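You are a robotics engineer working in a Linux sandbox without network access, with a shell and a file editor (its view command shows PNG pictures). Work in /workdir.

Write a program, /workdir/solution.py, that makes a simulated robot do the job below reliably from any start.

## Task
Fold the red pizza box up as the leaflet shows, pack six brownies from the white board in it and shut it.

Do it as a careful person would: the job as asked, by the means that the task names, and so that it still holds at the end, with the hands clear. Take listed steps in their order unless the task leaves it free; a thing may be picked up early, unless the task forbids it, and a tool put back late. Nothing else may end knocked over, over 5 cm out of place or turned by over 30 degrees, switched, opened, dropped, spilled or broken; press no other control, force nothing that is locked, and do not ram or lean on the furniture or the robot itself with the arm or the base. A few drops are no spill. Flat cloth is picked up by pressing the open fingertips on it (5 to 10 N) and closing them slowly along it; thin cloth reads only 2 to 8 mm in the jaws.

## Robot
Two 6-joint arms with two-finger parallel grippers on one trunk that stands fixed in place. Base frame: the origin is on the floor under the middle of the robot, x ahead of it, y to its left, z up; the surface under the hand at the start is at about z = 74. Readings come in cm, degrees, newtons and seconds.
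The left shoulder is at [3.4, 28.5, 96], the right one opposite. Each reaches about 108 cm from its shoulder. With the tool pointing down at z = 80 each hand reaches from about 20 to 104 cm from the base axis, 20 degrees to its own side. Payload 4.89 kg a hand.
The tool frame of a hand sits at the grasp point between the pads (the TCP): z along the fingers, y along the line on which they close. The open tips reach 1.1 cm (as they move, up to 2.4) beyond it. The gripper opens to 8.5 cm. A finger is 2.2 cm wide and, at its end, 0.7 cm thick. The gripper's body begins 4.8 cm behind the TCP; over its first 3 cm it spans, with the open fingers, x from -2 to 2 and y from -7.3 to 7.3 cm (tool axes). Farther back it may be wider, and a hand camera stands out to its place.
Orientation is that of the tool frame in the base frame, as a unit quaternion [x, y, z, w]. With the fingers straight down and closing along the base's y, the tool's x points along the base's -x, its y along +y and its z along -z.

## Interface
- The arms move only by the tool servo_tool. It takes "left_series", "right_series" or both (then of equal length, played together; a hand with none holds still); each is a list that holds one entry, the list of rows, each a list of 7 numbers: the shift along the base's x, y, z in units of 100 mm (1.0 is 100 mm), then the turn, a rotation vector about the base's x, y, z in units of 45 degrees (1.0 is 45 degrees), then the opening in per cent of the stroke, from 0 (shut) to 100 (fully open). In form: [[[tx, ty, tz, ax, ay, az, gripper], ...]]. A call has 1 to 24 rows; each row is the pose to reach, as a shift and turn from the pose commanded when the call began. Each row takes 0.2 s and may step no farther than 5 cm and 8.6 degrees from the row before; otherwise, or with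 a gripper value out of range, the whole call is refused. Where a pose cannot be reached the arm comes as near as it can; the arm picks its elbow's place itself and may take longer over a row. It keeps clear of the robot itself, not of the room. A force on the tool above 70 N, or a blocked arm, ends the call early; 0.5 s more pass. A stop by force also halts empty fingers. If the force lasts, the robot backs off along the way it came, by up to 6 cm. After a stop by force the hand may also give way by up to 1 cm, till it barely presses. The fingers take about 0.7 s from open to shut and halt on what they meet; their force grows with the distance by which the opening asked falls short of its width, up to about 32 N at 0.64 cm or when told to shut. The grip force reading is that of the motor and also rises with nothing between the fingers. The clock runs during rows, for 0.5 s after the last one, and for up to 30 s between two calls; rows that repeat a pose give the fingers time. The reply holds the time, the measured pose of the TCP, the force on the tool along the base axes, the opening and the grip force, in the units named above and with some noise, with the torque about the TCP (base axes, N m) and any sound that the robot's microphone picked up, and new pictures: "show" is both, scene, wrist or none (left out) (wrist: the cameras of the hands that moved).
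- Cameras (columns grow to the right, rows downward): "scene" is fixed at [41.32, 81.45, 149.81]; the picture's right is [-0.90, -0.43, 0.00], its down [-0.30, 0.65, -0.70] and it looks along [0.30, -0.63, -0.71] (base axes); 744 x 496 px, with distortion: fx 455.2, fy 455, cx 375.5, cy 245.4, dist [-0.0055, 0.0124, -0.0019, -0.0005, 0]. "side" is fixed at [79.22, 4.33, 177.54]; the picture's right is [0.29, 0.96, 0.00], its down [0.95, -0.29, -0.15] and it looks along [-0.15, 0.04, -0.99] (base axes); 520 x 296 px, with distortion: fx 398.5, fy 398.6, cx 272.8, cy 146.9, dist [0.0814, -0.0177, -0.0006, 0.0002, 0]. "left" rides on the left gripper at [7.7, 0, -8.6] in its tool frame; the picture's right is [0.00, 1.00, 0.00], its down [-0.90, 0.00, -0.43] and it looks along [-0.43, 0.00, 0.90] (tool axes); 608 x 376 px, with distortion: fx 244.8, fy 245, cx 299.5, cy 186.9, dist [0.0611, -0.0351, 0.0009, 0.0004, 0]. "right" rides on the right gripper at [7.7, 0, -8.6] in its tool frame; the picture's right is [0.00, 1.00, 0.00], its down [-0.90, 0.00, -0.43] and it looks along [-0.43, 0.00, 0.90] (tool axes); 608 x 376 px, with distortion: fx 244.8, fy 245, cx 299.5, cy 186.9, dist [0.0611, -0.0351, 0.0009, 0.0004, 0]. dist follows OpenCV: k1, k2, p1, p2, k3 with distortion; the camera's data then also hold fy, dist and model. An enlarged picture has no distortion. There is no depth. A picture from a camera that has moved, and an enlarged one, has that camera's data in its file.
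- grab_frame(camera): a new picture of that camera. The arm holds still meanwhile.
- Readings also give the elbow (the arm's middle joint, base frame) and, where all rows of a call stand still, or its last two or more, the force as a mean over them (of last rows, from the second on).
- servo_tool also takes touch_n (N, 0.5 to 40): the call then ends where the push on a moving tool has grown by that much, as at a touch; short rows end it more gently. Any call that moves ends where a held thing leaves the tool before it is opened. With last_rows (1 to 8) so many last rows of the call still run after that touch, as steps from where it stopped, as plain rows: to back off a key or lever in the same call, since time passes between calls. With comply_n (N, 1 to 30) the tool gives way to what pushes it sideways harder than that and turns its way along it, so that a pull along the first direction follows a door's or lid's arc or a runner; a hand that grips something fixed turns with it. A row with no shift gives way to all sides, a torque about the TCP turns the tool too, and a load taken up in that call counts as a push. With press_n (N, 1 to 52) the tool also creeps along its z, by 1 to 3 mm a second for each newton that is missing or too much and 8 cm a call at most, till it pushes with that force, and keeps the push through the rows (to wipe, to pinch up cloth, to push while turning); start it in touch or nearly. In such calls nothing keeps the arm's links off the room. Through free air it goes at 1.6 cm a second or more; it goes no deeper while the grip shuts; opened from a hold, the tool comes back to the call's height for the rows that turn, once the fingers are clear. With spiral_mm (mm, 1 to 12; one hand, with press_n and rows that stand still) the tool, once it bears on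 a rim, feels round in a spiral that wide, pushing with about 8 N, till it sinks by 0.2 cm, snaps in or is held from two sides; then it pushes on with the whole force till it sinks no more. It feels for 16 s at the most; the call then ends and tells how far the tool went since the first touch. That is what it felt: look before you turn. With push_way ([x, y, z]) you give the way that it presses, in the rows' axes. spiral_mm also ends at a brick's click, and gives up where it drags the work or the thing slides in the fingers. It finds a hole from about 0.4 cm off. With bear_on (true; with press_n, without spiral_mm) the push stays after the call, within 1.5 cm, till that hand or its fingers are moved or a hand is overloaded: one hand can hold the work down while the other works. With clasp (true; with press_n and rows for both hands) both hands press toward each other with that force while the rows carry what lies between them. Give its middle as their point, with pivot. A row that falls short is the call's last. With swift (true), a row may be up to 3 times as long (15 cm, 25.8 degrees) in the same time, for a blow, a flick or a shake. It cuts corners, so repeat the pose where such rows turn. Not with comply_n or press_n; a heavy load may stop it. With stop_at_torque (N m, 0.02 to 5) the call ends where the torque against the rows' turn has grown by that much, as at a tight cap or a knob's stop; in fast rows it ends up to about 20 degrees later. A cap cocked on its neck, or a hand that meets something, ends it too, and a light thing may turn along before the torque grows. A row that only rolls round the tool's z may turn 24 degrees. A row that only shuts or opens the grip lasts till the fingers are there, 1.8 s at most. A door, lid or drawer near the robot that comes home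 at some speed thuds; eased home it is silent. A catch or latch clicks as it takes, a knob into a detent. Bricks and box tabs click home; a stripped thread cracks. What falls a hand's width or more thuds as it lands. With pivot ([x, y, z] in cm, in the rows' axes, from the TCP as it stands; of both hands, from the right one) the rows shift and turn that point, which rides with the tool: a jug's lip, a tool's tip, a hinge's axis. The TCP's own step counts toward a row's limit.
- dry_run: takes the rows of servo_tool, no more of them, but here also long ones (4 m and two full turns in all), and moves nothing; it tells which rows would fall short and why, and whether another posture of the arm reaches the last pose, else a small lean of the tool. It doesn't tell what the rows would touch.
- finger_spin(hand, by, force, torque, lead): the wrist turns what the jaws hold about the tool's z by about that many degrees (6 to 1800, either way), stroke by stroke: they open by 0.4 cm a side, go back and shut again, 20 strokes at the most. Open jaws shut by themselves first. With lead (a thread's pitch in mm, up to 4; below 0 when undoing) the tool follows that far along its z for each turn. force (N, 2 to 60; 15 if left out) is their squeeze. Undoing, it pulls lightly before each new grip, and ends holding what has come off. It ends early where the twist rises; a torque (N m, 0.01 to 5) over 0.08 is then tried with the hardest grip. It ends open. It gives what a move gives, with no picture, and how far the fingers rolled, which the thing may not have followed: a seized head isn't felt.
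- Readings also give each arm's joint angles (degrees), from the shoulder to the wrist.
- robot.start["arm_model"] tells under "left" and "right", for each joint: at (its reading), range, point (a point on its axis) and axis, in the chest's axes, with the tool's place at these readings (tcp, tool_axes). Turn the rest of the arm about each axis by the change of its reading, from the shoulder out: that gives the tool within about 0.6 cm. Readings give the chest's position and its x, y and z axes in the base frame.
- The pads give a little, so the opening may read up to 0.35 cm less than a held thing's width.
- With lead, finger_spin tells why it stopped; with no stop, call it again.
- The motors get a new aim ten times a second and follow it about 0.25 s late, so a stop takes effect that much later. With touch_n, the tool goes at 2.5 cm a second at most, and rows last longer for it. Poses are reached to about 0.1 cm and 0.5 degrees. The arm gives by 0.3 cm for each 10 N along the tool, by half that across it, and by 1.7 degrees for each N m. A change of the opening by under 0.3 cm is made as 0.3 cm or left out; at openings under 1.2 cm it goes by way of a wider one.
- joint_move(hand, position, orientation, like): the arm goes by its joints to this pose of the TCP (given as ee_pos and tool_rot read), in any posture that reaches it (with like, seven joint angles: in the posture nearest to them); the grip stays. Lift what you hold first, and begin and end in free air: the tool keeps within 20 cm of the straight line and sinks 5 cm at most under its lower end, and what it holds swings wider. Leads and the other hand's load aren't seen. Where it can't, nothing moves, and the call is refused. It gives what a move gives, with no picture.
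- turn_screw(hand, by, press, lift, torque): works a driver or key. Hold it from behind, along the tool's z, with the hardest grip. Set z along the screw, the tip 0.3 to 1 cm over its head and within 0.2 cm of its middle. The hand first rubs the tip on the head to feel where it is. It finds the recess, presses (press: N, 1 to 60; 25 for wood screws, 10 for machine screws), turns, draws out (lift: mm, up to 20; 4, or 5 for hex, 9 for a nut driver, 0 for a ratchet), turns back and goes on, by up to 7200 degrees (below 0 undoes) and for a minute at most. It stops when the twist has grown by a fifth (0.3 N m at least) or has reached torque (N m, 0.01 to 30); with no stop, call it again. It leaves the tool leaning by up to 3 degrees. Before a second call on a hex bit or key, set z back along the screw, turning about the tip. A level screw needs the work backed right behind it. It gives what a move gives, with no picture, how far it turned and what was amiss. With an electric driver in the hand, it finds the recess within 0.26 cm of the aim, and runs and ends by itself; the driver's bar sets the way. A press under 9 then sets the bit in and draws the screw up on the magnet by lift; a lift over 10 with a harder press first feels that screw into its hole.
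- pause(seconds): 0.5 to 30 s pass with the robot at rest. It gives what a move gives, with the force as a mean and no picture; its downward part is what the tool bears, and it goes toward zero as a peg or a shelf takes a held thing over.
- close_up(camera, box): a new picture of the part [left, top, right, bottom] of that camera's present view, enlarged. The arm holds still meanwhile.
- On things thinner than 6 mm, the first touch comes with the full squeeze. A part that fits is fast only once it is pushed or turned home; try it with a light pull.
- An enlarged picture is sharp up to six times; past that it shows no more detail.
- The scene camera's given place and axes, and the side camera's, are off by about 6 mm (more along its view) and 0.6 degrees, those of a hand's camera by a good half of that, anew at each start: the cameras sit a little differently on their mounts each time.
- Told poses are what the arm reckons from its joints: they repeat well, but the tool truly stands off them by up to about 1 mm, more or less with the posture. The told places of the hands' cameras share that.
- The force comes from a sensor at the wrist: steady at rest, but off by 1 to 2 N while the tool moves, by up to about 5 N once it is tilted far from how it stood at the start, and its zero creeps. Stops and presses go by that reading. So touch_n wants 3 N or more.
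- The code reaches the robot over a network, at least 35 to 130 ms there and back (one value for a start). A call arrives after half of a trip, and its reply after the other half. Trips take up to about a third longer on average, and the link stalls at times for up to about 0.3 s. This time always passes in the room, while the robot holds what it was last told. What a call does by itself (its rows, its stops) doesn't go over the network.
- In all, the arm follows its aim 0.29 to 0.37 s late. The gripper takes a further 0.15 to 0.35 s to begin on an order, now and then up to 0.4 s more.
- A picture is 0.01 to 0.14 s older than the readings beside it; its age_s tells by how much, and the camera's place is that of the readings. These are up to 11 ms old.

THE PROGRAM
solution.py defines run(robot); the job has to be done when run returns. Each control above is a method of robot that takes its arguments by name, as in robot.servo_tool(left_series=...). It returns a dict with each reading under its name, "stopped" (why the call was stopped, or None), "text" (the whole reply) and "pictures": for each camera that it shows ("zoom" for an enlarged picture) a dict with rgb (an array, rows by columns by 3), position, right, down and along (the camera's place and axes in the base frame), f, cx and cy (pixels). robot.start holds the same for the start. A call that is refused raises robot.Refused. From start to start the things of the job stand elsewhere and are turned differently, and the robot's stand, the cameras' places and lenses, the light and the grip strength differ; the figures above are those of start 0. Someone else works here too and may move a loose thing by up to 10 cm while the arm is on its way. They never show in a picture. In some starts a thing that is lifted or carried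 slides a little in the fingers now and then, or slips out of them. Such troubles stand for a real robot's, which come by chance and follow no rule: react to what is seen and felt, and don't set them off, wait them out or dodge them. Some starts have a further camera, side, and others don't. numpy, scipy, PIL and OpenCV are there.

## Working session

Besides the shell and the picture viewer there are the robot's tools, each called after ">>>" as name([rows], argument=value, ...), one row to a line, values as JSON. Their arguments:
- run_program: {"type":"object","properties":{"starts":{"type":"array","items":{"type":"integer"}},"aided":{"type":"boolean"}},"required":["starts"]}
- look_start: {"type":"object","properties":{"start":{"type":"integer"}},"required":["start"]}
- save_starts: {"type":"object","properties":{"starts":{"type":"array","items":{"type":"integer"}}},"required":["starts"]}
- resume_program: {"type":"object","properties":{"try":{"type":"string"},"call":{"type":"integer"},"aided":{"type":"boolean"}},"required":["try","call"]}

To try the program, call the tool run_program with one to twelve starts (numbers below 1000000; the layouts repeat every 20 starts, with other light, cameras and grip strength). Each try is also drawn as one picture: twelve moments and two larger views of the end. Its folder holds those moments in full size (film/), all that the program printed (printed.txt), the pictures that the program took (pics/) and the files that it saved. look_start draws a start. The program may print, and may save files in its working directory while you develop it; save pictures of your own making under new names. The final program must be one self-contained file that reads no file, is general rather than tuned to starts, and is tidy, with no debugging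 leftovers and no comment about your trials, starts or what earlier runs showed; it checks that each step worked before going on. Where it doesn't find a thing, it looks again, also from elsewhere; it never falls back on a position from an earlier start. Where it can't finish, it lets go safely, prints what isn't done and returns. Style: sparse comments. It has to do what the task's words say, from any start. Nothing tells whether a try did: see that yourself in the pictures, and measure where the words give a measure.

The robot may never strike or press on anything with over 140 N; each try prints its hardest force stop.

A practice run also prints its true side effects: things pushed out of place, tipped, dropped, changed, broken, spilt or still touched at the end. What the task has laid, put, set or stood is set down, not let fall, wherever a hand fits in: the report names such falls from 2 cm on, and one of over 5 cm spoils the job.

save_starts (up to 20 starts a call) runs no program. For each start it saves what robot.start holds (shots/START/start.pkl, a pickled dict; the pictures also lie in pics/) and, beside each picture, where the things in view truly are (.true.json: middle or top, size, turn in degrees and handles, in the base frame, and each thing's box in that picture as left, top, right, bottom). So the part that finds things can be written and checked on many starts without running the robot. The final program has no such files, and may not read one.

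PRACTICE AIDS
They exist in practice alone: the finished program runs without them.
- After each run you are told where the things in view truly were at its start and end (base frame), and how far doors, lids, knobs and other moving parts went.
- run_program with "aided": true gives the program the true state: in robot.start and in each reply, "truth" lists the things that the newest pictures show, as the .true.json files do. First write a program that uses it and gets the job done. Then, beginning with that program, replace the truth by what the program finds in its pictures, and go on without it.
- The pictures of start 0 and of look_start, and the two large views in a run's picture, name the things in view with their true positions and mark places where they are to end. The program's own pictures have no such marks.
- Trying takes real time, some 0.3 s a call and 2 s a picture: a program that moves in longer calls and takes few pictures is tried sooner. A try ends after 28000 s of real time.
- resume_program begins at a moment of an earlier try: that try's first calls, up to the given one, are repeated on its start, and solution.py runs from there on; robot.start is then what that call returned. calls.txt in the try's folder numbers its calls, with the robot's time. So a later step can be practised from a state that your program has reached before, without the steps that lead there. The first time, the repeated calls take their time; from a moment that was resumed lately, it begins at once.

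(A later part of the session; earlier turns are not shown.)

>>> run_program(starts=[200,201,202,203,204,205,206,207,208,209])

```text
start 200: the program ran to its end; ended at 613 s after 356 calls; force stops 0; side effects: none; picture: runs/062_start200/film.png
truly, at the start (base frame, cm): red pizza box middle [67.1, 21.4, 74.1], turned -17.0 degrees; brownie middle [74.1, -17.9, 76.2], turned 96.0 degrees; red pizza box inside top [67.2, 21.5, 74.3], turned -17.0 degrees; brownie middle [66.2, -19.2, 76.2], turned 105.0 degrees; brownie middle [72.7, -10.0, 76.2], turned 103.0 degrees; brownie middle [58.3, -20.5, 76.2], turned 95.0 degrees; brownie middle [64.8, -11.3, 76.2], turned 102.0 degrees; brownie middle [57.0, -12.7, 76.2], turned 98.0 degrees; skinning box front clip middle [67.0, -35.1, 74.6], turned to 0.0 degrees (shut 0.0, open 90.0); skinning box lid middle [67.0, -42.5, 75.7], turned -180.0 degrees; skinning box right clip middle [56.7, -42.5, 74.6], turned to 0.0 degrees (shut 0.0, open 90.0); red pizza box front wall middle [63.5, 9.3, 74.2], turned to 0.0 degrees (shut 90.0, open 0.0); skinning box back clip middle [67.0, -49.8, 74.6], turned to 0.0 degrees (shut 0.0, open 90.0); skinning box left clip middle [77.3, -42.5, 74.6], turned to 0.0 degrees (shut 0.0, open 90.0); red pizza box left side middle [55.6, 24.9, 74.1], turned to 0.0 degrees (shut 90.0, open 0.0); red pizza box wall top middle [62.7, 6.7, 74.2], turned to -0.0 degrees (shut 90.0, open 0.0)
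truly, at the end (base frame, cm): red pizza box middle [62.6, 10.2, 74.1], turned -2.0 degrees; brownie middle [68.1, 14.5, 75.5], turned 88.0 degrees; red pizza box inside top [62.6, 10.4, 74.3], turned -2.0 degrees; brownie middle [57.5, 14.8, 75.5], turned 88.0 degrees; brownie middle [62.7, 14.6, 75.5], turned 88.0 degrees; brownie middle [68.0, 7.4, 75.5], turned 88.0 degrees; brownie middle [57.3, 7.9, 75.5], turned 88.0 degrees; brownie middle [62.4, 7.6, 75.5], turned 88.0 degrees; red pizza box lid middle [62.6, 10.7, 78.6], turned to 91.6 degrees (shut 90.0, open 0.0); red pizza box back wall middle [63.0, 20.4, 76.6], turned to 90.5 degrees (shut 90.0, open 0.0); red pizza box left back ear middle [56.0, 20.3, 76.6], turned to 90.5 degrees (shut 90.0, open 0.0); red pizza box left front ear middle [55.5, 0.6, 76.6], turned to 89.6 degrees (shut 90.0, open 0.0); red pizza box wall top middle [62.3, 0.4, 78.9], turned to 92.2 degrees (shut 90.0, open 0.0); white board middle [65.5, -15.3, 74.5], turned -80.0 degrees; red pizza box right back ear middle [69.9, 19.8, 76.6], turned to 90.9 degrees (shut 90.0, open 0.0); red pizza box left lid wing middle [53.3, 10.8, 76.7], turned to 87.8 degrees (shut 90.0, open 0.0)
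truly, parts that move: skinning box front clip turns from 0 (shut) to 90 (open) degrees: 0 at the start, 0 to 0 on the way, 0 at the end; skinning box right clip turns from 0 (shut) to 90 (open) degrees: 0 at the start, 0 to 0 on the way, 0 at the end; red pizza box front wall turns from 90 (shut) to 0 (open) degrees: 0 at the start, -0.1 to 92.3 on the way, 89.4 at the end; skinning box back clip turns from 0 (shut) to 90 (open) degrees: 0 at the start, 0 to 0 on the way, 0 at the end; skinning box left clip turns from 0 (shut) to 90 (open) degrees: 0 at the start, 0 to 0 on the way, 0 at the end; red pizza box left side turns from 90 (shut) to 0 (open) degrees: 0 at the start, 0 to 132.8 on the way, 89.4 at the end; red pizza box wall top turns from 90 (shut) to 0 (open) degrees: -0 at the start, -0.8 to 94.2 on the way, 92.2 at the end; red pizza box right side turns from 90 (shut) to 0 (open) degrees: -0 at the start, -0 to 129.5 on the way, 89.4 at the end
The box is folded, packed with six brownies and shut.

start 201: the program ran to its end; ended at 604 s after 359 calls; force stops 1, the hardest at 70 N; side effects: none; picture: runs/062_start201/film.png
truly, at the start (base frame, cm): red pizza box middle [56.5, 30.4, 74.1], turned -3.0 degrees; brownie middle [69.3, -5.4, 76.2], turned 85.0 degrees; red pizza box inside top [56.5, 30.6, 74.3], turned -3.0 degrees; brownie middle [53.5, -3.2, 76.2], turned 80.0 degrees; brownie middle [52.4, -11.1, 76.2], turned 77.0 degrees; brownie middle [68.2, -13.3, 76.2], turned 78.0 degrees; brownie middle [60.3, -12.2, 76.2], turned 87.0 degrees; brownie middle [61.4, -4.3, 76.2], turned 84.0 degrees; skinning box front clip middle [57.0, -25.1, 74.6], turned to 0.0 degrees (shut 0.0, open 90.0); skinning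 box lid middle [57.0, -32.5, 75.7], turned -180.0 degrees; skinning box left clip middle [67.3, -32.5, 74.6], turned to 0.0 degrees (shut 0.0, open 90.0); skinning box back clip middle [57.0, -39.9, 74.6], turned to 0.0 degrees (shut 0.0, open 90.0); red pizza box left side middle [44.5, 31.1, 74.1], turned to 0.0 degrees (shut 90.0, open 0.0); skinning box right clip middle [46.7, -32.5, 74.6], turned to 0.0 degrees (shut 0.0, open 90.0); red pizza box front wall middle [55.8, 17.9, 74.1], turned to -0.0 degrees (shut 90.0, open 0.0); red pizza box left front ear middle [43.8, 18.4, 74.1], turned to -0.0 degrees (shut 90.0, open 0.0)
truly, at the end (base frame, cm): red pizza box middle [52.4, 16.8, 74.1], turned -3.0 degrees; brownie middle [58.0, 20.7, 75.5], turned 87.0 degrees; red pizza box inside top [52.4, 16.9, 74.3], turned -3.0 degrees; brownie middle [47.3, 21.2, 75.5], turned 88.0 degrees; brownie middle [52.6, 21.0, 75.5], turned 87.0 degrees; brownie middle [57.8, 13.7, 75.5], turned 87.0 degrees; brownie middle [47.0, 14.2, 75.5], turned 87.0 degrees; brownie middle [52.2, 14.1, 75.5], turned 87.0 degrees; red pizza box lid middle [52.4, 17.2, 78.6], turned to 91.7 degrees (shut 90.0, open 0.0); red pizza box back wall middle [52.9, 26.9, 76.6], turned to 90.5 degrees (shut 90.0, open 0.0); red pizza box left back ear middle [45.9, 26.9, 76.6], turned to 90.1 degrees (shut 90.0, open 0.0); red pizza box left front ear middle [45.2, 7.2, 76.6], turned to 89.6 degrees (shut 90.0, open 0.0); red pizza box wall top middle [51.9, 6.9, 78.9], turned to 92.4 degrees (shut 90.0, open 0.0); red pizza box right back ear middle [59.8, 26.2, 76.6], turned to 91.1 degrees (shut 90.0, open 0.0); red pizza box left lid wing middle [43.1, 17.4, 76.7], turned to 87.8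 degrees (shut 90.0, open 0.0); red pizza box front wall middle [51.9, 6.6, 76.6], turned to 89.4 degrees (shut 90.0, open 0.0)
truly, parts that move: skinning box front clip turns from 0 (shut) to 90 (open) degrees: 0 at the start, 0 to 0 on the way, 0 at the end; skinning box left clip turns from 0 (shut) to 90 (open) degrees: 0 at the start, 0 to 0 on the way, 0 at the end; skinning box back clip turns from 0 (shut) to 90 (open) degrees: 0 at the start, 0 to 0 on the way, 0 at the end; red pizza box left side turns from 90 (shut) to 0 (open) degrees: 0 at the start, 0 to 131.6 on the way, 89.4 at the end; skinning box right clip turns from 0 (shut) to 90 (open) degrees: 0 at the start, 0 to 0 on the way, 0 at the end; red pizza box front wall turns from 90 (shut) to 0 (open) degrees: -0 at the start, -0 to 90.9 on the way, 89.4 at the end; red pizza box left front ear turns from 90 (shut) to 0 (open) degrees: -0 at the start, -0.2 to 138.6 on the way, 89.6 at the end; red pizza box wall top turns from 90 (shut) to 0 (open) degrees: -0 at the start, -0.6 to 94.4 on the way, 92.4 at the end
near wall: stopped in row 10 (right hand): the force on the tool passed its limit at 70 N (the readings are from after the stop); the commanded pose is now the measured one
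The box is folded, packed with six brownies and shut.

start 202: the program ran to its end; ended at 561 s after 344 calls; force stops 0; side effects: none; picture: runs/062_start202/film.png
truly, at the start (base frame, cm): red pizza box middle [52.2, 15.9, 74.1], turned 0.0 degrees; brownie middle [44.0, -25.3, 76.2], turned -82.0 degrees; red pizza box inside top [52.2, 16.0, 74.3], turned 0.0 degrees; brownie middle [51.3, -16.6, 76.2], turned -80.0 degrees; brownie middle [43.3, -17.3, 76.2], turned -89.0 degrees; brownie middle [52.0, -24.6, 76.2], turned -83.0 degrees; brownie middle [59.9, -23.8, 76.2], turned -87.0 degrees; brownie middle [59.2, -15.9, 76.2], turned -90.0 degrees; skinning box front clip middle [52.0, -40.1, 74.6], turned to 0.0 degrees (shut 0.0, open 90.0); skinning box left clip middle [62.4, -47.5, 74.6], turned to 0.0 degrees (shut 0.0, open 90.0); skinning box lid middle [52.0, -47.5, 75.7], turned -180.0 degrees; white board middle [51.6, -20.6, 74.5], turned 95.0 degrees; tea towel middle [80.5, -32.1, 76.0], its own corners [[81.9, -46.7, 74.1], [86.7, -33.0, 74.1], [75.2, -20.9, 74.1], [75.5, -31.1, 76.4]], 21% lying open; red pizza box right side middle [64.3, 15.9, 74.1], turned to 0.0 degrees (shut 90.0, open 0.0); skinning box back clip middle [52.0, -54.8, 74.6], turned to 0.0 degrees (shut 0.0, open 90.0); skinning box right clip middle [41.7, -47.5, 74.6], turned to 0.0 degrees (shut 0.0, open 90.0)
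truly, at the end (base frame, cm): red pizza box middle [47.6, 2.8, 74.1], turned -2.0 degrees; brownie middle [53.1, 6.8, 75.5], turned -92.0 degrees; red pizza box inside top [47.6, 2.9, 74.3], turned -2.0 degrees; brownie middle [42.3, 7.3, 75.5], turned -92.0 degrees; brownie middle [47.9, 7.0, 75.5], turned -92.0 degrees; brownie middle [53.1, -0.2, 75.5], turned -92.0 degrees; brownie middle [42.3, 0.2, 75.5], turned -92.0 degrees; brownie middle [47.6, 0.0, 75.5], turned -92.0 degrees; red pizza box lid middle [47.6, 3.2, 78.6], turned to 91.6 degrees (shut 90.0, open 0.0); red pizza box back wall middle [47.9, 12.9, 76.6], turned to 90.5 degrees (shut 90.0, open 0.0); red pizza box left back ear middle [41.0, 12.8, 76.6], turned to 90.3 degrees (shut 90.0, open 0.0); red pizza box left front ear middle [40.5, -6.8, 76.6], turned to 89.6 degrees (shut 90.0, open 0.0); red pizza box wall top middle [47.2, -7.1, 78.9], turned to 92.1 degrees (shut 90.0, open 0.0); red pizza box left lid wing middle [38.3, 3.3, 76.7], turned to 87.8 degrees (shut 90.0, open 0.0); white board middle [51.6, -20.6, 74.5], turned 95.0 degrees; red pizza box front wall middle [47.2, -7.4, 76.6], turned to 89.4 degrees (shut 90.0, open 0.0)
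truly, parts that move: skinning box front clip turns from 0 (shut) to 90 (open) degrees: 0 at the start, 0 to 0 on the way, 0 at the end; skinning box left clip turns from 0 (shut) to 90 (open) degrees: 0 at the start, 0 to 0 on the way, 0 at the end; red pizza box right side turns from 90 (shut) to 0 (open) degrees: 0 at the start, 0 to 130.9 on the way, 89.4 at the end; skinning box back clip turns from 0 (shut) to 90 (open) degrees: 0 at the start, 0 to 0 on the way, 0 at the end; skinning box right clip turns from 0 (shut) to 90 (open) degrees: 0 at the start, 0 to 0 on the way, 0 at the end; red pizza box front wall turns from 90 (shut) to 0 (open) degrees: -0 at the start, -0 to 91.6 on the way, 89.4 at the end; red pizza box back wall turns from 90 (shut) to 0 (open) degrees: -0 at the start, -0.2 to 90.5 on the way, 90.5 at the end; red pizza box left side turns from 90 (shut) to 0 (open) degrees: 0 at the start, 0 to 131.6 on the way, 89.4 at the end
The box is folded, packed with six brownies and shut.

start 203: the program ran to its end; ended at 605 s after 368 calls; force stops 1, the hardest at 70 N; side effects: none; picture: runs/062_start203/film.png
truly, at the start (base frame, cm): red pizza box middle [60.9, 14.8, 74.1], turned -2.0 degrees; brownie middle [47.8, -22.4, 76.2], turned 88.0 degrees; red pizza box inside top [60.9, 15.0, 74.3], turned -2.0 degrees; brownie middle [55.8, -21.9, 76.2], turned 98.0 degrees; brownie middle [63.8, -21.5, 76.2], turned 89.0 degrees; brownie middle [47.3, -14.4, 76.2], turned 91.0 degrees; brownie middle [55.3, -13.9, 76.2], turned 95.0 degrees; brownie middle [63.3, -13.5, 76.2], turned 96.0 degrees; red pizza box front wall middle [60.5, 2.2, 74.1], turned to -0.0 degrees (shut 90.0, open 0.0); red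 pizza box wall top middle [60.4, -0.5, 74.1], turned to -0.0 degrees (shut 90.0, open 0.0); red pizza box right side middle [72.9, 14.4, 74.1], turned to 0.0 degrees (shut 90.0, open 0.0); red pizza box right front ear middle [72.5, 1.7, 74.1], turned to -0.0 degrees (shut 90.0, open 0.0); leaflet middle [85.4, 16.0, 87.3], turned -93.0 degrees; red pizza box inner wall middle [60.3, -3.2, 74.1], turned to 0.0 degrees (shut 90.0, open 0.0); red pizza box left side middle [48.8, 15.2, 74.1], turned to 0.0 degrees (shut 90.0, open 0.0); red pizza box left front ear middle [48.4, 2.5, 74.1], turned to -0.0 degrees (shut 90.0, open 0.0)
truly, at the end (base frame, cm): red pizza box middle [52.4, 6.3, 74.1], turned -2.0 degrees; red pizza box inside top [52.4, 6.4, 74.3], turned -2.0 degrees; brownie middle [57.8, 3.4, 75.5], turned 88.0 degrees; brownie middle [47.0, 3.6, 75.5], turned 88.0 degrees; brownie middle [52.6, 3.5, 75.5], turned 88.0 degrees; red pizza box lid middle [52.4, 6.7, 78.6], turned to 91.6 degrees (shut 90.0, open 0.0); red pizza box back wall middle [52.7, 16.4, 76.6], turned to 90.5 degrees (shut 90.0, open 0.0); red pizza box left back ear middle [45.8, 16.3, 76.6], turned to 90.4 degrees (shut 90.0, open 0.0); red pizza box left front ear middle [45.4, -3.4, 76.6], turned to 89.6 degrees (shut 90.0, open 0.0); red pizza box wall top middle [52.1, -3.6, 78.9], turned to 92.7 degrees (shut 90.0, open 0.0); white board middle [55.6, -17.9, 74.5], turned -87.0 degrees; red pizza box right back ear middle [59.7, 15.8, 76.6], turned to 90.9 degrees (shut 90.0, open 0.0); red pizza box left lid wing middle [43.2, 6.8, 76.7], turned to 87.8 degrees (shut 90.0, open 0.0); red pizza box left side middle [42.8, 6.6, 76.6], turned to 89.5 degrees (shut 90.0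, open 0.0); red pizza box front wall middle [52.1, -3.9, 76.6], turned to 89.4 degrees (shut 90.0, open 0.0); red pizza box inner wall middle [52.1, -3.2, 76.6], turned to 86.5 degrees (shut 90.0, open 0.0)
truly, parts that move: red pizza box front wall turns from 90 (shut) to 0 (open) degrees: -0 at the start, -0.1 to 93.5 on the way, 89.4 at the end; red pizza box wall top turns from 90 (shut) to 0 (open) degrees: -0 at the start, -1.6 to 94.7 on the way, 92.7 at the end; red pizza box right side turns from 90 (shut) to 0 (open) degrees: 0 at the start, 0 to 130.6 on the way, 89.5 at the end; red pizza box right front ear turns from 90 (shut) to 0 (open) degrees: -0 at the start, -0 to 135.7 on the way, 89.6 at the end; red pizza box inner wall turns from 90 (shut) to 0 (open) degrees: 0 at the start, 0 to 122.1 on the way, 86.5 at the end; red pizza box left side turns from 90 (shut) to 0 (open) degrees: 0 at the start, 0 to 131.3 on the way, 89.5 at the end; red pizza box left front ear turns from 90 (shut) to 0 (open) degrees: -0 at the start, -0.3 to 137.1 on the way, 89.6 at the end; skinning box left clip turns from 0 (shut) to 90 (open) degrees: 0 at the start, 0 to 0 on the way, 0 at the end
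near wall: stopped in row 9 (right hand): the force on the tool passed its limit at 70 N (the readings are from after the stop); the commanded pose is now the measured one
inner: the edge slipped off the finger
The box is folded, packed with six brownies and shut.

start 204: the program ran to its end; ended at 582 s after 350 calls; force stops 0; side effects: none; picture: runs/062_start204/film.png
truly, at the start (base frame, cm): red pizza box middle [68.5, 15.8, 74.1], turned 7.0 degrees; brownie middle [71.5, -24.5, 76.2], turned 87.0 degrees; red pizza box inside top [68.5, 15.9, 74.3], turned 7.0 degrees; brownie middle [64.7, -15.4, 76.2], turned 80.0 degrees; brownie middle [63.5, -23.3, 76.2], turned 77.0 degrees; brownie middle [80.6, -17.7, 76.2], turned 85.0 degrees; brownie middle [72.6, -16.6, 76.2], turned 84.0 degrees; brownie middle [79.4, -25.7, 76.2], turned 78.0 degrees; skinning box front clip middle [67.0, -35.1, 74.6], turned to 0.0 degrees (shut 0.0, open 90.0); red pizza box left side middle [56.6, 14.2, 74.1], turned to 0.0 degrees (shut 90.0, open 0.0); white board middle [72.0, -20.5, 74.5], turned -98.0 degrees; skinning box lid middle [67.0, -42.5, 75.7], turned -180.0 degrees; red pizza box left front ear middle [58.2, 1.6, 74.1], turned to -0.0 degrees (shut 90.0, open 0.0); skinning box left clip middle [77.3, -42.5, 74.6], turned to 0.0 degrees (shut 0.0, open 90.0); red pizza box left back ear middle [55.0, 26.6, 74.1], turned to 0.0 degrees (shut 90.0, open 0.0); skinning box right clip middle [56.7, -42.5, 74.6], turned to 0.0 degrees (shut 0.0, open 90.0)
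truly, at the end (base frame, cm): red pizza box middle [63.0, 4.3, 74.1], turned -1.0 degrees; brownie middle [68.4, 8.5, 75.5], turned 89.0 degrees; red pizza box inside top [63.0, 4.4, 74.3], turned -1.0 degrees; brownie middle [57.8, 8.8, 75.5], turned 89.0 degrees; brownie middle [63.2, 8.6, 75.5], turned 89.0 degrees; brownie middle [68.3, 1.5, 75.5], turned 88.0 degrees; brownie middle [57.5, 1.8, 75.5], turned 88.0 degrees; brownie middle [63.0, 1.6, 75.5], turned 89.0 degrees; red pizza box lid middle [63.0, 4.7, 78.6], turned to 91.6 degrees (shut 90.0, open 0.0); red pizza box back wall middle [63.2, 14.4, 76.6], turned to 90.5 degrees (shut 90.0, open 0.0); red pizza box left back ear middle [56.3, 14.3, 76.6], turned to 90.4 degrees (shut 90.0, open 0.0); red pizza box left front ear middle [56.0, -5.4, 76.6], turned to 89.6 degrees (shut 90.0, open 0.0); red pizza box wall top middle [62.7, -5.6, 78.9], turned to 92.5 degrees (shut 90.0, open 0.0); red pizza box right back ear middle [70.2, 13.9, 76.6], turned to 91.2 degrees (shut 90.0, open 0.0); red pizza box left lid wing middle [53.7, 4.7, 76.7], turned to 87.8 degrees (shut 90.0, open 0.0); red pizza box left side middle [53.3, 4.5, 76.6], turned to 89.4 degrees (shut 90.0, open 0.0)
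truly, parts that move: skinning box front clip turns from 0 (shut) to 90 (open) degrees: 0 at the start, 0 to 0 on the way, 0 at the end; red pizza box left side turns from 90 (shut) to 0 (open) degrees: 0 at the start, 0 to 131.2 on the way, 89.4 at the end; red pizza box left front ear turns from 90 (shut) to 0 (open) degrees: -0 at the start, -0 to 136.3 on the way, 89.6 at the end; skinning box left clip turns from 0 (shut) to 90 (open) degrees: 0 at the start, 0 to 0 on the way, 0 at the end; red pizza box left back ear turns from 90 (shut) to 0 (open) degrees: 0 at the start, 0 to 158.7 on the way, 90.4 at the end; skinning box right clip turns from 0 (shut) to 90 (open) degrees: 0 at the start, 0 to 0 on the way, 0 at the end; red pizza box left lid wing turns from 90 (shut) to 0 (open) degrees: 0 at the start, 0 to 112.2 on the way, 87.8 at the end; red pizza box back wall turns from 90 (shut) to 0 (open) degrees: -0 at the start, -0.4 to 90.5 on the way, 90.5 at the end
The box is folded, packed with six brownies and shut.

start 205: the program ran to its end; ended at 564 s after 349 calls; force stops 0; side effects: none; picture: runs/062_start205/film.png
truly, at the start (base frame, cm): red pizza box middle [61.2, 13.7, 74.1], turned 0.0 degrees; brownie middle [68.6, -29.0, 76.2], turned -106.0 degrees; red pizza box inside top [61.2, 13.8, 74.3], turned 0.0 degrees; brownie middle [61.0, -26.5, 76.2], turned -105.0 degrees; brownie middle [76.2, -31.4, 76.2], turned -110.0 degrees; brownie middle [78.6, -23.8, 76.2], turned -113.0 degrees; brownie middle [71.0, -21.3, 76.2], turned -103.0 degrees; brownie middle [63.4, -18.9, 76.2], turned -112.0 degrees; red pizza box left side middle [49.1, 13.7, 74.1], turned to -0.0 degrees (shut 90.0, open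 0.0); skinning box front clip middle [67.0, -40.1, 74.6], turned to 0.0 degrees (shut 0.0, open 90.0); red pizza box left front ear middle [49.1, 0.9, 74.1], turned to -0.0 degrees (shut 90.0, open 0.0); red pizza box front wall middle [61.2, 1.1, 74.1], turned to -0.0 degrees (shut 90.0, open 0.0); skinning box right clip middle [56.7, -47.5, 74.6], turned to 0.0 degrees (shut 0.0, open 90.0); white board middle [69.8, -25.1, 74.5], turned 72.0 degrees; red pizza box wall top middle [61.2, -1.6, 74.1], turned to -0.0 degrees (shut 90.0, open 0.0); skinning box lid middle [67.0, -47.5, 75.7], turned -180.0 degrees
truly, at the end (base frame, cm): red pizza box middle [62.0, 1.6, 74.1], turned -3.0 degrees; brownie middle [67.7, 5.4, 75.5], turned -93.0 degrees; red pizza box inside top [62.0, 1.7, 74.3], turned -3.0 degrees; brownie middle [57.0, 6.0, 75.5], turned -94.0 degrees; brownie middle [62.5, 5.7, 75.5], turned -93.0 degrees; brownie middle [67.4, -1.5, 75.5], turned -93.0 degrees; brownie middle [56.6, -0.9, 75.5], turned -94.0 degrees; brownie middle [62.0, -1.2, 75.5], turned -94.0 degrees; red pizza box lid middle [62.1, 2.0, 78.6], turned to 91.6 degrees (shut 90.0, open 0.0); red pizza box back wall middle [62.6, 11.7, 76.6], turned to 90.5 degrees (shut 90.0, open 0.0); red pizza box left back ear middle [55.7, 11.8, 76.6], turned to 90.1 degrees (shut 90.0, open 0.0); red pizza box left front ear middle [54.7, -7.9, 76.6], turned to 89.6 degrees (shut 90.0, open 0.0); red pizza box wall top middle [61.4, -8.3, 78.9], turned to 92.3 degrees (shut 90.0, open 0.0); red pizza box right back ear middle [69.6, 10.9, 76.6], turned to 90.8 degrees (shut 90.0, open 0.0); red pizza box left lid wing middle [52.8, 2.3, 76.7], turned to 87.8 degrees (shut 90.0,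 open 0.0); red pizza box front wall middle [61.4, -8.6, 76.6], turned to 89.4 degrees (shut 90.0, open 0.0)
truly, parts that move: red pizza box left side turns from 90 (shut) to 0 (open) degrees: -0 at the start, -0.2 to 131.9 on the way, 89.4 at the end; skinning box front clip turns from 0 (shut) to 90 (open) degrees: 0 at the start, 0 to 0 on the way, 0 at the end; red pizza box left front ear turns from 90 (shut) to 0 (open) degrees: -0 at the start, -0 to 136.1 on the way, 89.6 at the end; red pizza box front wall turns from 90 (shut) to 0 (open) degrees: -0 at the start, -0.1 to 90.8 on the way, 89.4 at the end; skinning box right clip turns from 0 (shut) to 90 (open) degrees: 0 at the start, 0 to 0 on the way, 0 at the end; red pizza box wall top turns from 90 (shut) to 0 (open) degrees: -0 at the start, -1.9 to 94.5 on the way, 92.3 at the end; red pizza box left back ear turns from 90 (shut) to 0 (open) degrees: 0 at the start, 0 to 158.6 on the way, 90.1 at the end; red pizza box left lid wing turns from 90 (shut) to 0 (open) degrees: 0 at the start, 0 to 113.3 on the way, 87.8 at the end
The box is folded, packed with six brownies and shut.

start 206: the program ran to its end; ended at 576 s after 345 calls; force stops 0; side effects: none; picture: runs/062_start206/film.png
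truly, at the start (base frame, cm): red pizza box middle [57.2, 18.0, 74.1], turned 2.0 degrees; brownie middle [55.9, -10.4, 76.2], turned 173.0 degrees; red pizza box inside top [57.2, 18.2, 74.3], turned 2.0 degrees; brownie middle [47.9, -10.0, 76.2], turned -180.0 degrees; brownie middle [47.5, -18.0, 76.2], turned 179.0 degrees; brownie middle [55.1, -26.4, 76.2], turned 172.0 degrees; brownie middle [55.5, -18.4, 76.2], turned -178.0 degrees; brownie middle [47.1, -26.0, 76.2], turned 175.0 degrees; skinning box front clip middle [57.0, -35.1, 74.6], turned to 0.0 degrees (shut 0.0, open 90.0); skinning box lid middle [57.0, -42.5, 75.7], turned -180.0 degrees; skinning box left clip middle [67.3, -42.5, 74.6], turned to 0.0 degrees (shut 0.0, open 90.0); skinning box right clip middle [46.7, -42.5, 74.6], turned to 0.0 degrees (shut 0.0, open 90.0); skinning box back clip middle [57.0, -49.8, 74.6], turned to 0.0 degrees (shut 0.0, open 90.0); red pizza box front wall middle [57.7, 5.4, 74.1], turned to -0.0 degrees (shut 90.0, open 0.0); red pizza box wall top middle [57.8, 2.7, 74.1], turned to -0.0 degrees (shut 90.0, open 0.0); red pizza box left side middle [45.1, 17.5, 74.1], turned to 0.0 degrees (shut 90.0, open 0.0)
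truly, at the end (base frame, cm): red pizza box middle [52.6, 9.9, 74.1], turned -1.0 degrees; brownie middle [57.9, 14.3, 75.5], turned 179.0 degrees; red pizza box inside top [52.6, 10.1, 74.3], turned -1.0 degrees; brownie middle [47.3, 14.6, 75.5], turned 178.0 degrees; brownie middle [52.7, 14.4, 75.5], turned 178.0 degrees; brownie middle [58.0, 7.2, 75.5], turned 178.0 degrees; brownie middle [47.3, 7.5, 75.5], turned 178.0 degrees; brownie middle [52.7, 7.4, 75.5], turned 179.0 degrees; red pizza box lid middle [52.6, 10.4, 78.6], turned to 91.6 degrees (shut 90.0, open 0.0); white board middle [51.5, -18.2, 74.5], turned -3.0 degrees; red pizza box back wall middle [52.8, 20.1, 76.6], turned to 90.5 degrees (shut 90.0, open 0.0); red pizza box left back ear middle [45.8, 19.9, 76.6], turned to 90.3 degrees (shut 90.0, open 0.0); red pizza box left front ear middle [45.6, 0.3, 76.6], turned to 89.6 degrees (shut 90.0, open 0.0); red pizza box wall top middle [52.3, 0.1, 78.9], turned to 92.4 degrees (shut 90.0, open 0.0); red pizza box right back ear middle [59.8, 19.5, 76.6], turned to 91.1 degrees (shut 90.0, open 0.0); red pizza box left lid wing middle [43.3, 10.4, 76.7], turned to 87.8 degrees (shut 90.0, open 0.0)
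truly, parts that move: skinning box front clip turns from 0 (shut) to 90 (open) degrees: 0 at the start, 0 to 0 on the way, 0 at the end; skinning box left clip turns from 0 (shut) to 90 (open) degrees: 0 at the start, 0 to 0 on the way, 0 at the end; skinning box right clip turns from 0 (shut) to 90 (open) degrees: 0 at the start, 0 to 0 on the way, 0 at the end; skinning box back clip turns from 0 (shut) to 90 (open) degrees: 0 at the start, 0 to 0 on the way, 0 at the end; red pizza box front wall turns from 90 (shut) to 0 (open) degrees: -0 at the start, -0.1 to 92.2 on the way, 89.4 at the end; red pizza box wall top turns from 90 (shut) to 0 (open) degrees: -0 at the start, -0.9 to 94.5 on the way, 92.4 at the end; red pizza box left side turns from 90 (shut) to 0 (open) degrees: 0 at the start, 0 to 132.1 on the way, 89.4 at the end; red pizza box left back ear turns from 90 (shut) to 0 (open) degrees: 0 at the start, 0 to 158.8 on the way, 90.3 at the end
The box is folded, packed with six brownies and shut.

start 207: the program ran to its end; ended at 578 s after 344 calls; force stops 0; side effects: none; picture: runs/062_start207/film.png
truly, at the start (base frame, cm): red pizza box middle [56.3, 22.0, 74.1], turned 31.0 degrees; brownie middle [61.0, -23.2, 76.2], turned 89.0 degrees; red pizza box inside top [56.2, 22.1, 74.3], turned 31.0 degrees; brownie middle [68.9, -24.1, 76.2], turned 80.0 degrees; brownie middle [53.9, -14.4, 76.2], turned 82.0 degrees; brownie middle [61.8, -15.3, 76.2], turned 86.0 degrees; brownie middle [53.0, -22.4, 76.2], turned 79.0 degrees; brownie middle [69.8, -16.1, 76.2], turned 87.0 degrees; red pizza box front wall middle [62.7, 11.1, 74.1], turned to -0.0 degrees (shut 90.0, open 0.0); red pizza box left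 side middle [45.9, 15.8, 74.1], turned to 0.0 degrees (shut 90.0, open 0.0); red pizza box left front ear middle [52.4, 4.9, 74.1], turned to 0.0 degrees (shut 90.0, open 0.0); red pizza box wall top middle [64.1, 8.8, 74.1], turned to -0.0 degrees (shut 90.0, open 0.0); red pizza box inner wall middle [65.4, 6.5, 74.1], turned to 0.0 degrees (shut 90.0, open 0.0); red pizza box right side middle [66.7, 28.1, 74.1], turned to 0.0 degrees (shut 90.0, open 0.0); red pizza box right front ear middle [73.1, 17.1, 74.1], turned to -0.0 degrees (shut 90.0, open 0.0); skinning box front clip middle [57.0, -30.1, 74.6], turned to 0.0 degrees (shut 0.0, open 90.0)
truly, at the end (base frame, cm): red pizza box middle [52.2, 6.1, 74.1], turned -2.0 degrees; brownie middle [57.9, 10.3, 75.5], turned 88.0 degrees; red pizza box inside top [52.2, 6.3, 74.3], turned -2.0 degrees; brownie middle [47.2, 10.7, 75.5], turned 87.0 degrees; brownie middle [52.6, 10.5, 75.5], turned 88.0 degrees; brownie middle [57.7, 3.3, 75.5], turned 88.0 degrees; brownie middle [46.9, 3.8, 75.5], turned 87.0 degrees; brownie middle [52.3, 3.5, 75.5], turned 87.0 degrees; red pizza box lid middle [52.2, 6.6, 78.6], turned to 91.6 degrees (shut 90.0, open 0.0); red pizza box back wall middle [52.6, 16.3, 76.6], turned to 90.5 degrees (shut 90.0, open 0.0); red pizza box left back ear middle [45.6, 16.2, 76.6], turned to 90.8 degrees (shut 90.0, open 0.0); red pizza box left front ear middle [45.1, -3.4, 76.6], turned to 89.6 degrees (shut 90.0, open 0.0); red pizza box wall top middle [51.9, -3.7, 78.9], turned to 92.5 degrees (shut 90.0, open 0.0); red pizza box right back ear middle [59.5, 15.6, 76.6], turned to 91.9 degrees (shut 90.0, open 0.0); red pizza box left lid wing middle [43.0, 6.7, 76.7],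 turned to 87.8 degrees (shut 90.0, open 0.0); red pizza box front wall middle [51.9, -4.0, 76.6], turned to 89.4 degrees (shut 90.0, open 0.0)
truly, parts that move: red pizza box front wall turns from 90 (shut) to 0 (open) degrees: -0 at the start, -0.1 to 92 on the way, 89.4 at the end; red pizza box left side turns from 90 (shut) to 0 (open) degrees: 0 at the start, 0 to 132.1 on the way, 89.5 at the end; red pizza box left front ear turns from 90 (shut) to 0 (open) degrees: 0 at the start, 0 to 140.7 on the way, 89.6 at the end; red pizza box wall top turns from 90 (shut) to 0 (open) degrees: -0 at the start, -2 to 94.5 on the way, 92.5 at the end; red pizza box inner wall turns from 90 (shut) to 0 (open) degrees: 0 at the start, 0 to 123.4 on the way, 86.6 at the end; red pizza box right side turns from 90 (shut) to 0 (open) degrees: 0 at the start, 0 to 131.3 on the way, 89.5 at the end; red pizza box right front ear turns from 90 (shut) to 0 (open) degrees: -0 at the start, -0 to 136 on the way, 89.6 at the end; skinning box front clip turns from 0 (shut) to 90 (open) degrees: 0 at the start, 0 to 0 on the way, 0 at the end
The box is folded, packed with six brownies and shut.

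start 208: the program ran to its end; ended at 593 s after 372 calls; force stops 0; side effects: none; picture: runs/062_start208/film.png
truly, at the start (base frame, cm): red pizza box middle [53.1, 24.5, 74.1], turned 7.0 degrees; brownie middle [45.6, -5.9, 76.2], turned 78.0 degrees; red pizza box inside top [53.1, 24.7, 74.3], turned 7.0 degrees; brownie middle [60.0, -16.7, 76.2], turned 76.0 degrees; brownie middle [52.1, -15.2, 76.2], turned 85.0 degrees; brownie middle [44.2, -13.8, 76.2], turned 75.0 degrees; brownie middle [61.4, -8.8, 76.2], turned 83.0 degrees; brownie middle [53.5, -7.4, 76.2], turned 82.0 degrees; skinning box front clip middle [52.0, -30.1, 74.6], turned to 0.0 degrees (shut 0.0, open 90.0); white board middle [52.8, -11.3, 74.5], turned -100.0 degrees; skinning box left clip middle [62.3, -37.5, 74.6], turned to 0.0 degrees (shut 0.0, open 90.0); skinning box lid middle [52.0, -37.5, 75.7], turned -180.0 degrees; red pizza box front wall middle [54.7, 12.0, 74.1], turned to -0.0 degrees (shut 90.0, open 0.0); tea towel middle [80.5, -22.1, 76.0], its own corners [[81.9, -36.7, 74.1], [86.7, -23.0, 74.1], [75.2, -10.9, 74.1], [75.5, -21.1, 76.4]], 21% lying open; red pizza box wall top middle [55.1, 9.3, 74.1], turned to -0.0 degrees (shut 90.0, open 0.0); skinning box right clip middle [41.7, -37.5, 74.6], turned to 0.0 degrees (shut 0.0, open 90.0)
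truly, at the end (base frame, cm): red pizza box middle [48.1, 13.7, 74.1], turned -2.0 degrees; brownie middle [53.6, 17.6, 75.5], turned 88.0 degrees; red pizza box inside top [48.1, 13.9, 74.3], turned -2.0 degrees; brownie middle [42.9, 17.9, 75.5], turned 88.0 degrees; brownie middle [48.3, 17.8, 75.5], turned 88.0 degrees; brownie middle [53.5, 10.8, 75.5], turned 88.0 degrees; brownie middle [42.6, 11.0, 75.5], turned 88.0 degrees; brownie middle [48.0, 10.9, 75.5], turned 88.0 degrees; red pizza box lid middle [48.1, 14.2, 78.6], turned to 91.6 degrees (shut 90.0, open 0.0); red pizza box back wall middle [48.4, 23.8, 76.6], turned to 90.5 degrees (shut 90.0, open 0.0); red pizza box left back ear middle [41.4, 23.7, 76.6], turned to 90.6 degrees (shut 90.0, open 0.0); red pizza box left front ear middle [41.1, 4.1, 76.6], turned to 89.6 degrees (shut 90.0, open 0.0); red pizza box wall top middle [47.8, 3.9, 78.9], turned to 92.5 degrees (shut 90.0, open 0.0); red pizza box left lid wing middle [38.8, 14.2, 76.7], turned to 87.8 degrees (shut 90.0, open 0.0); red pizza box left side middle [38.4, 14.0, 76.6], turned to 89.4 degrees (shut 90.0, open 0.0); red pizza box front wall middle [47.8, 3.5, 76.6], turned to 89.4 degrees (shut 90.0, open 0.0)
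truly, parts that move: skinning box front clip turns from 0 (shut) to 90 (open) degrees: 0 at the start, 0 to 0 on the way, 0 at the end; skinning box left clip turns from 0 (shut) to 90 (open) degrees: 0 at the start, 0 to 0 on the way, 0 at the end; red pizza box front wall turns from 90 (shut) to 0 (open) degrees: -0 at the start, -0.1 to 90.5 on the way, 89.4 at the end; red pizza box wall top turns from 90 (shut) to 0 (open) degrees: -0 at the start, -0.5 to 94.5 on the way, 92.5 at the end; skinning box right clip turns from 0 (shut) to 90 (open) degrees: 0 at the start, 0 to 0 on the way, 0 at the end; red pizza box left side turns from 90 (shut) to 0 (open) degrees: 0 at the start, 0 to 131.8 on the way, 89.4 at the end; red pizza box inner wall turns from 90 (shut) to 0 (open) degrees: 0 at the start, 0 to 123.6 on the way, 86.6 at the end; red pizza box left front ear turns from 90 (shut) to 0 (open) degrees: -0 at the start, -0 to 137.2 on the way, 89.6 at the end
brownie: it slipped from the fingers
The box is folded, packed with six brownies and shut.

start 209: the program ran to its end; ended at 619 s after 390 calls; force stops 0; side effects: brownie was let fall 4 cm into its place; picture: runs/062_start209/film.png
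truly, at the start (base frame, cm): red pizza box middle [50.7, 15.6, 74.1], turned -11.0 degrees; brownie middle [56.4, -17.0, 76.2], turned 83.0 degrees; red pizza box inside top [50.8, 15.8, 74.3], turned -11.0 degrees; brownie middle [64.3, -18.3, 76.2], turned 84.0 degrees; brownie middle [47.2, -23.6, 76.2], turned 76.0 degrees; brownie middle [48.5, -15.7, 76.2], turned 79.0 degrees; brownie middle [63.0, -26.2, 76.2], turned 77.0 degrees; brownie middle [55.1, -24.9, 76.2], turned 86.0 degrees; skinning box left clip middle [62.3, -42.5, 74.6], turned to 0.0 degrees (shut 0.0, open 90.0); skinning box front clip middle [52.0, -35.1, 74.6], turned to 0.0 degrees (shut 0.0, open 90.0); skinning box lid middle [52.0, -42.5, 75.7], turned -180.0 degrees; skinning box back clip middle [52.0, -49.9, 74.6], turned to 0.0 degrees (shut 0.0, open 90.0); white board middle [55.8, -20.9, 74.5], turned -99.0 degrees; skinning box right clip middle [41.7, -42.5, 74.6], turned to 0.0 degrees (shut 0.0, open 90.0); tea towel middle [80.5, -27.1, 76.0], its own corners [[81.9, -41.7, 74.1], [86.7, -28.0, 74.1], [75.2, -15.9, 74.1], [75.5, -26.1, 76.4]], 21% lying open; red pizza box right side middle [62.6, 13.3, 74.1], turned to 0.0 degrees (shut 90.0, open 0.0)
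truly, at the end (base frame, cm): red pizza box middle [47.1, 4.5, 74.1], turned 0.0 degrees; brownie middle [52.5, 8.8, 75.5], turned 89.0 degrees; red pizza box inside top [47.1, 4.7, 74.3], turned 0.0 degrees; brownie middle [41.8, 8.9, 75.5], turned 0.0 degrees; brownie middle [47.1, 8.9, 75.5], turned 89.0 degrees; brownie middle [52.4, 2.0, 75.5], turned 89.0 degrees; brownie middle [41.8, 2.0, 75.5], turned 90.0 degrees; brownie middle [47.2, -0.9, 76.5], turned -70.0 degrees; red pizza box lid flap middle [47.2, 29.0, 93.0], turned to 99.7 degrees (shut 90.0, open 0.0); red pizza box right front ear middle [53.7, -5.4, 76.6], turned to 89.6 degrees (shut 90.0, open 0.0); white board middle [55.8, -20.9, 74.5], turned -99.0 degrees; red pizza box wall top middle [47.0, -5.3, 78.9], turned to 92.1 degrees (shut 90.0, open 0.0); red pizza box front wall middle [47.0, -5.7, 76.6], turned to 89.4 degrees (shut 90.0, open 0.0); red pizza box inner wall middle [47.0, -5.0, 76.6], turned to 87.1 degrees (shut 90.0, open 0.0); red pizza box right side middle [56.7, 4.4, 76.6], turned to 89.4 degrees (shut 90.0, open 0.0); red pizza box lid middle [47.2, 24.6, 84.6], turned to 12.0 degrees (shut 90.0, open 0.0)
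truly, parts that move: skinning box left clip turns from 0 (shut) to 90 (open) degrees: 0 at the start, 0 to 0 on the way, 0 at the end; skinning box front clip turns from 0 (shut) to 90 (open) degrees: 0 at the start, 0 to 0 on the way, 0 at the end; skinning box back clip turns from 0 (shut) to 90 (open) degrees: 0 at the start, 0 to 0 on the way, 0 at the end; skinning box right clip turns from 0 (shut) to 90 (open) degrees: 0 at the start, 0 to 0 on the way, 0 at the end; red pizza box right side turns from 90 (shut) to 0 (open) degrees: 0 at the start, 0 to 130.2 on the way, 89.4 at the end; red pizza box front wall turns from 90 (shut) to 0 (open) degrees: -0 at the start, -0 to 92.2 on the way, 89.4 at the end; red pizza box back wall turns from 90 (shut) to 0 (open) degrees: -0 at the start, -0.3 to 39.1 on the way, 38.9 at the end; red pizza box left back ear turns from 90 (shut) to 0 (open) degrees: 0 at the start, 0 to 158.4 on the way, 90.4 at the end
brownie: it slipped from the fingers
brownie: something is in the way
brownie: it slipped from the fingers
brownie: it slipped from the fingers
Stopped: only 5 brownies are in their places. Not done: packing six brownies, shutting the lid.
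```

```bash
cd /workdir && ls runs | tail -15 && ls runs/062_start209 && cat runs/062_start209/printed.txt && ls runs/062_start209/pics | wc -l && tail -30 runs/062_start209/calls.txt && wc -l src/*.py solution.py
```

```text
059_start158
060_start118
060_start178
060_start500018
061_start118
062_start200
062_start201
062_start202
062_start203
062_start204
062_start205
062_start206
062_start207
062_start208
062_start209
calls.txt
film
film.png
pics
printed.txt
solution.py
brownie: it slipped from the fingers
brownie: something is in the way
brownie: it slipped from the fingers
brownie: it slipped from the fingers
Stopped: only 5 brownies are in their places. Not done: packing six brownies, shutting the lid.
216
361 584.4 s grab_frame
362 585.8 s servo_tool
363 586.8 s servo_tool
364 588.1 s servo_tool
365 588.2 s grab_frame
366 591.7 s servo_tool
367 591.8 s grab_frame
368 595.2 s servo_tool
369 595.3 s grab_frame
370 598.8 s servo_tool
371 599.8 s servo_tool
372 601.4 s servo_tool
373 603.0 s servo_tool
374 603.0 s grab_frame
375 604.6 s servo_tool
376 604.7 s grab_frame
377 606.1 s servo_tool
378 607.0 s servo_tool
379 608.6 s servo_tool
380 608.6 s grab_frame
381 610.8 s servo_tool
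382 610.8 s grab_frame
383 612.4 s servo_tool
384 612.5 s grab_frame
385 614.9 s servo_tool
386 614.9 s grab_frame
387 616.9 s servo_tool
388 616.9 s grab_frame
389 619.1 s servo_tool
390 619.2 s grab_frame
   196 src/core.py
    63 src/dev.py
    31 src/e1.py
    25 src/e2.py
    25 src/e3.py
    35 src/e4.py
    38 src/e5.py
    31 src/e6.py
    31 src/e7.py
   918 src/fold.py
     1 src/m0.py
    69 src/m1.py
    13 src/m2.py
    49 src/m3.py
    16 src/p1.py
    68 src/rig0.py
   347 src/see.py
    25 src/tap.py
  1405 solution.py
  3386 total
```

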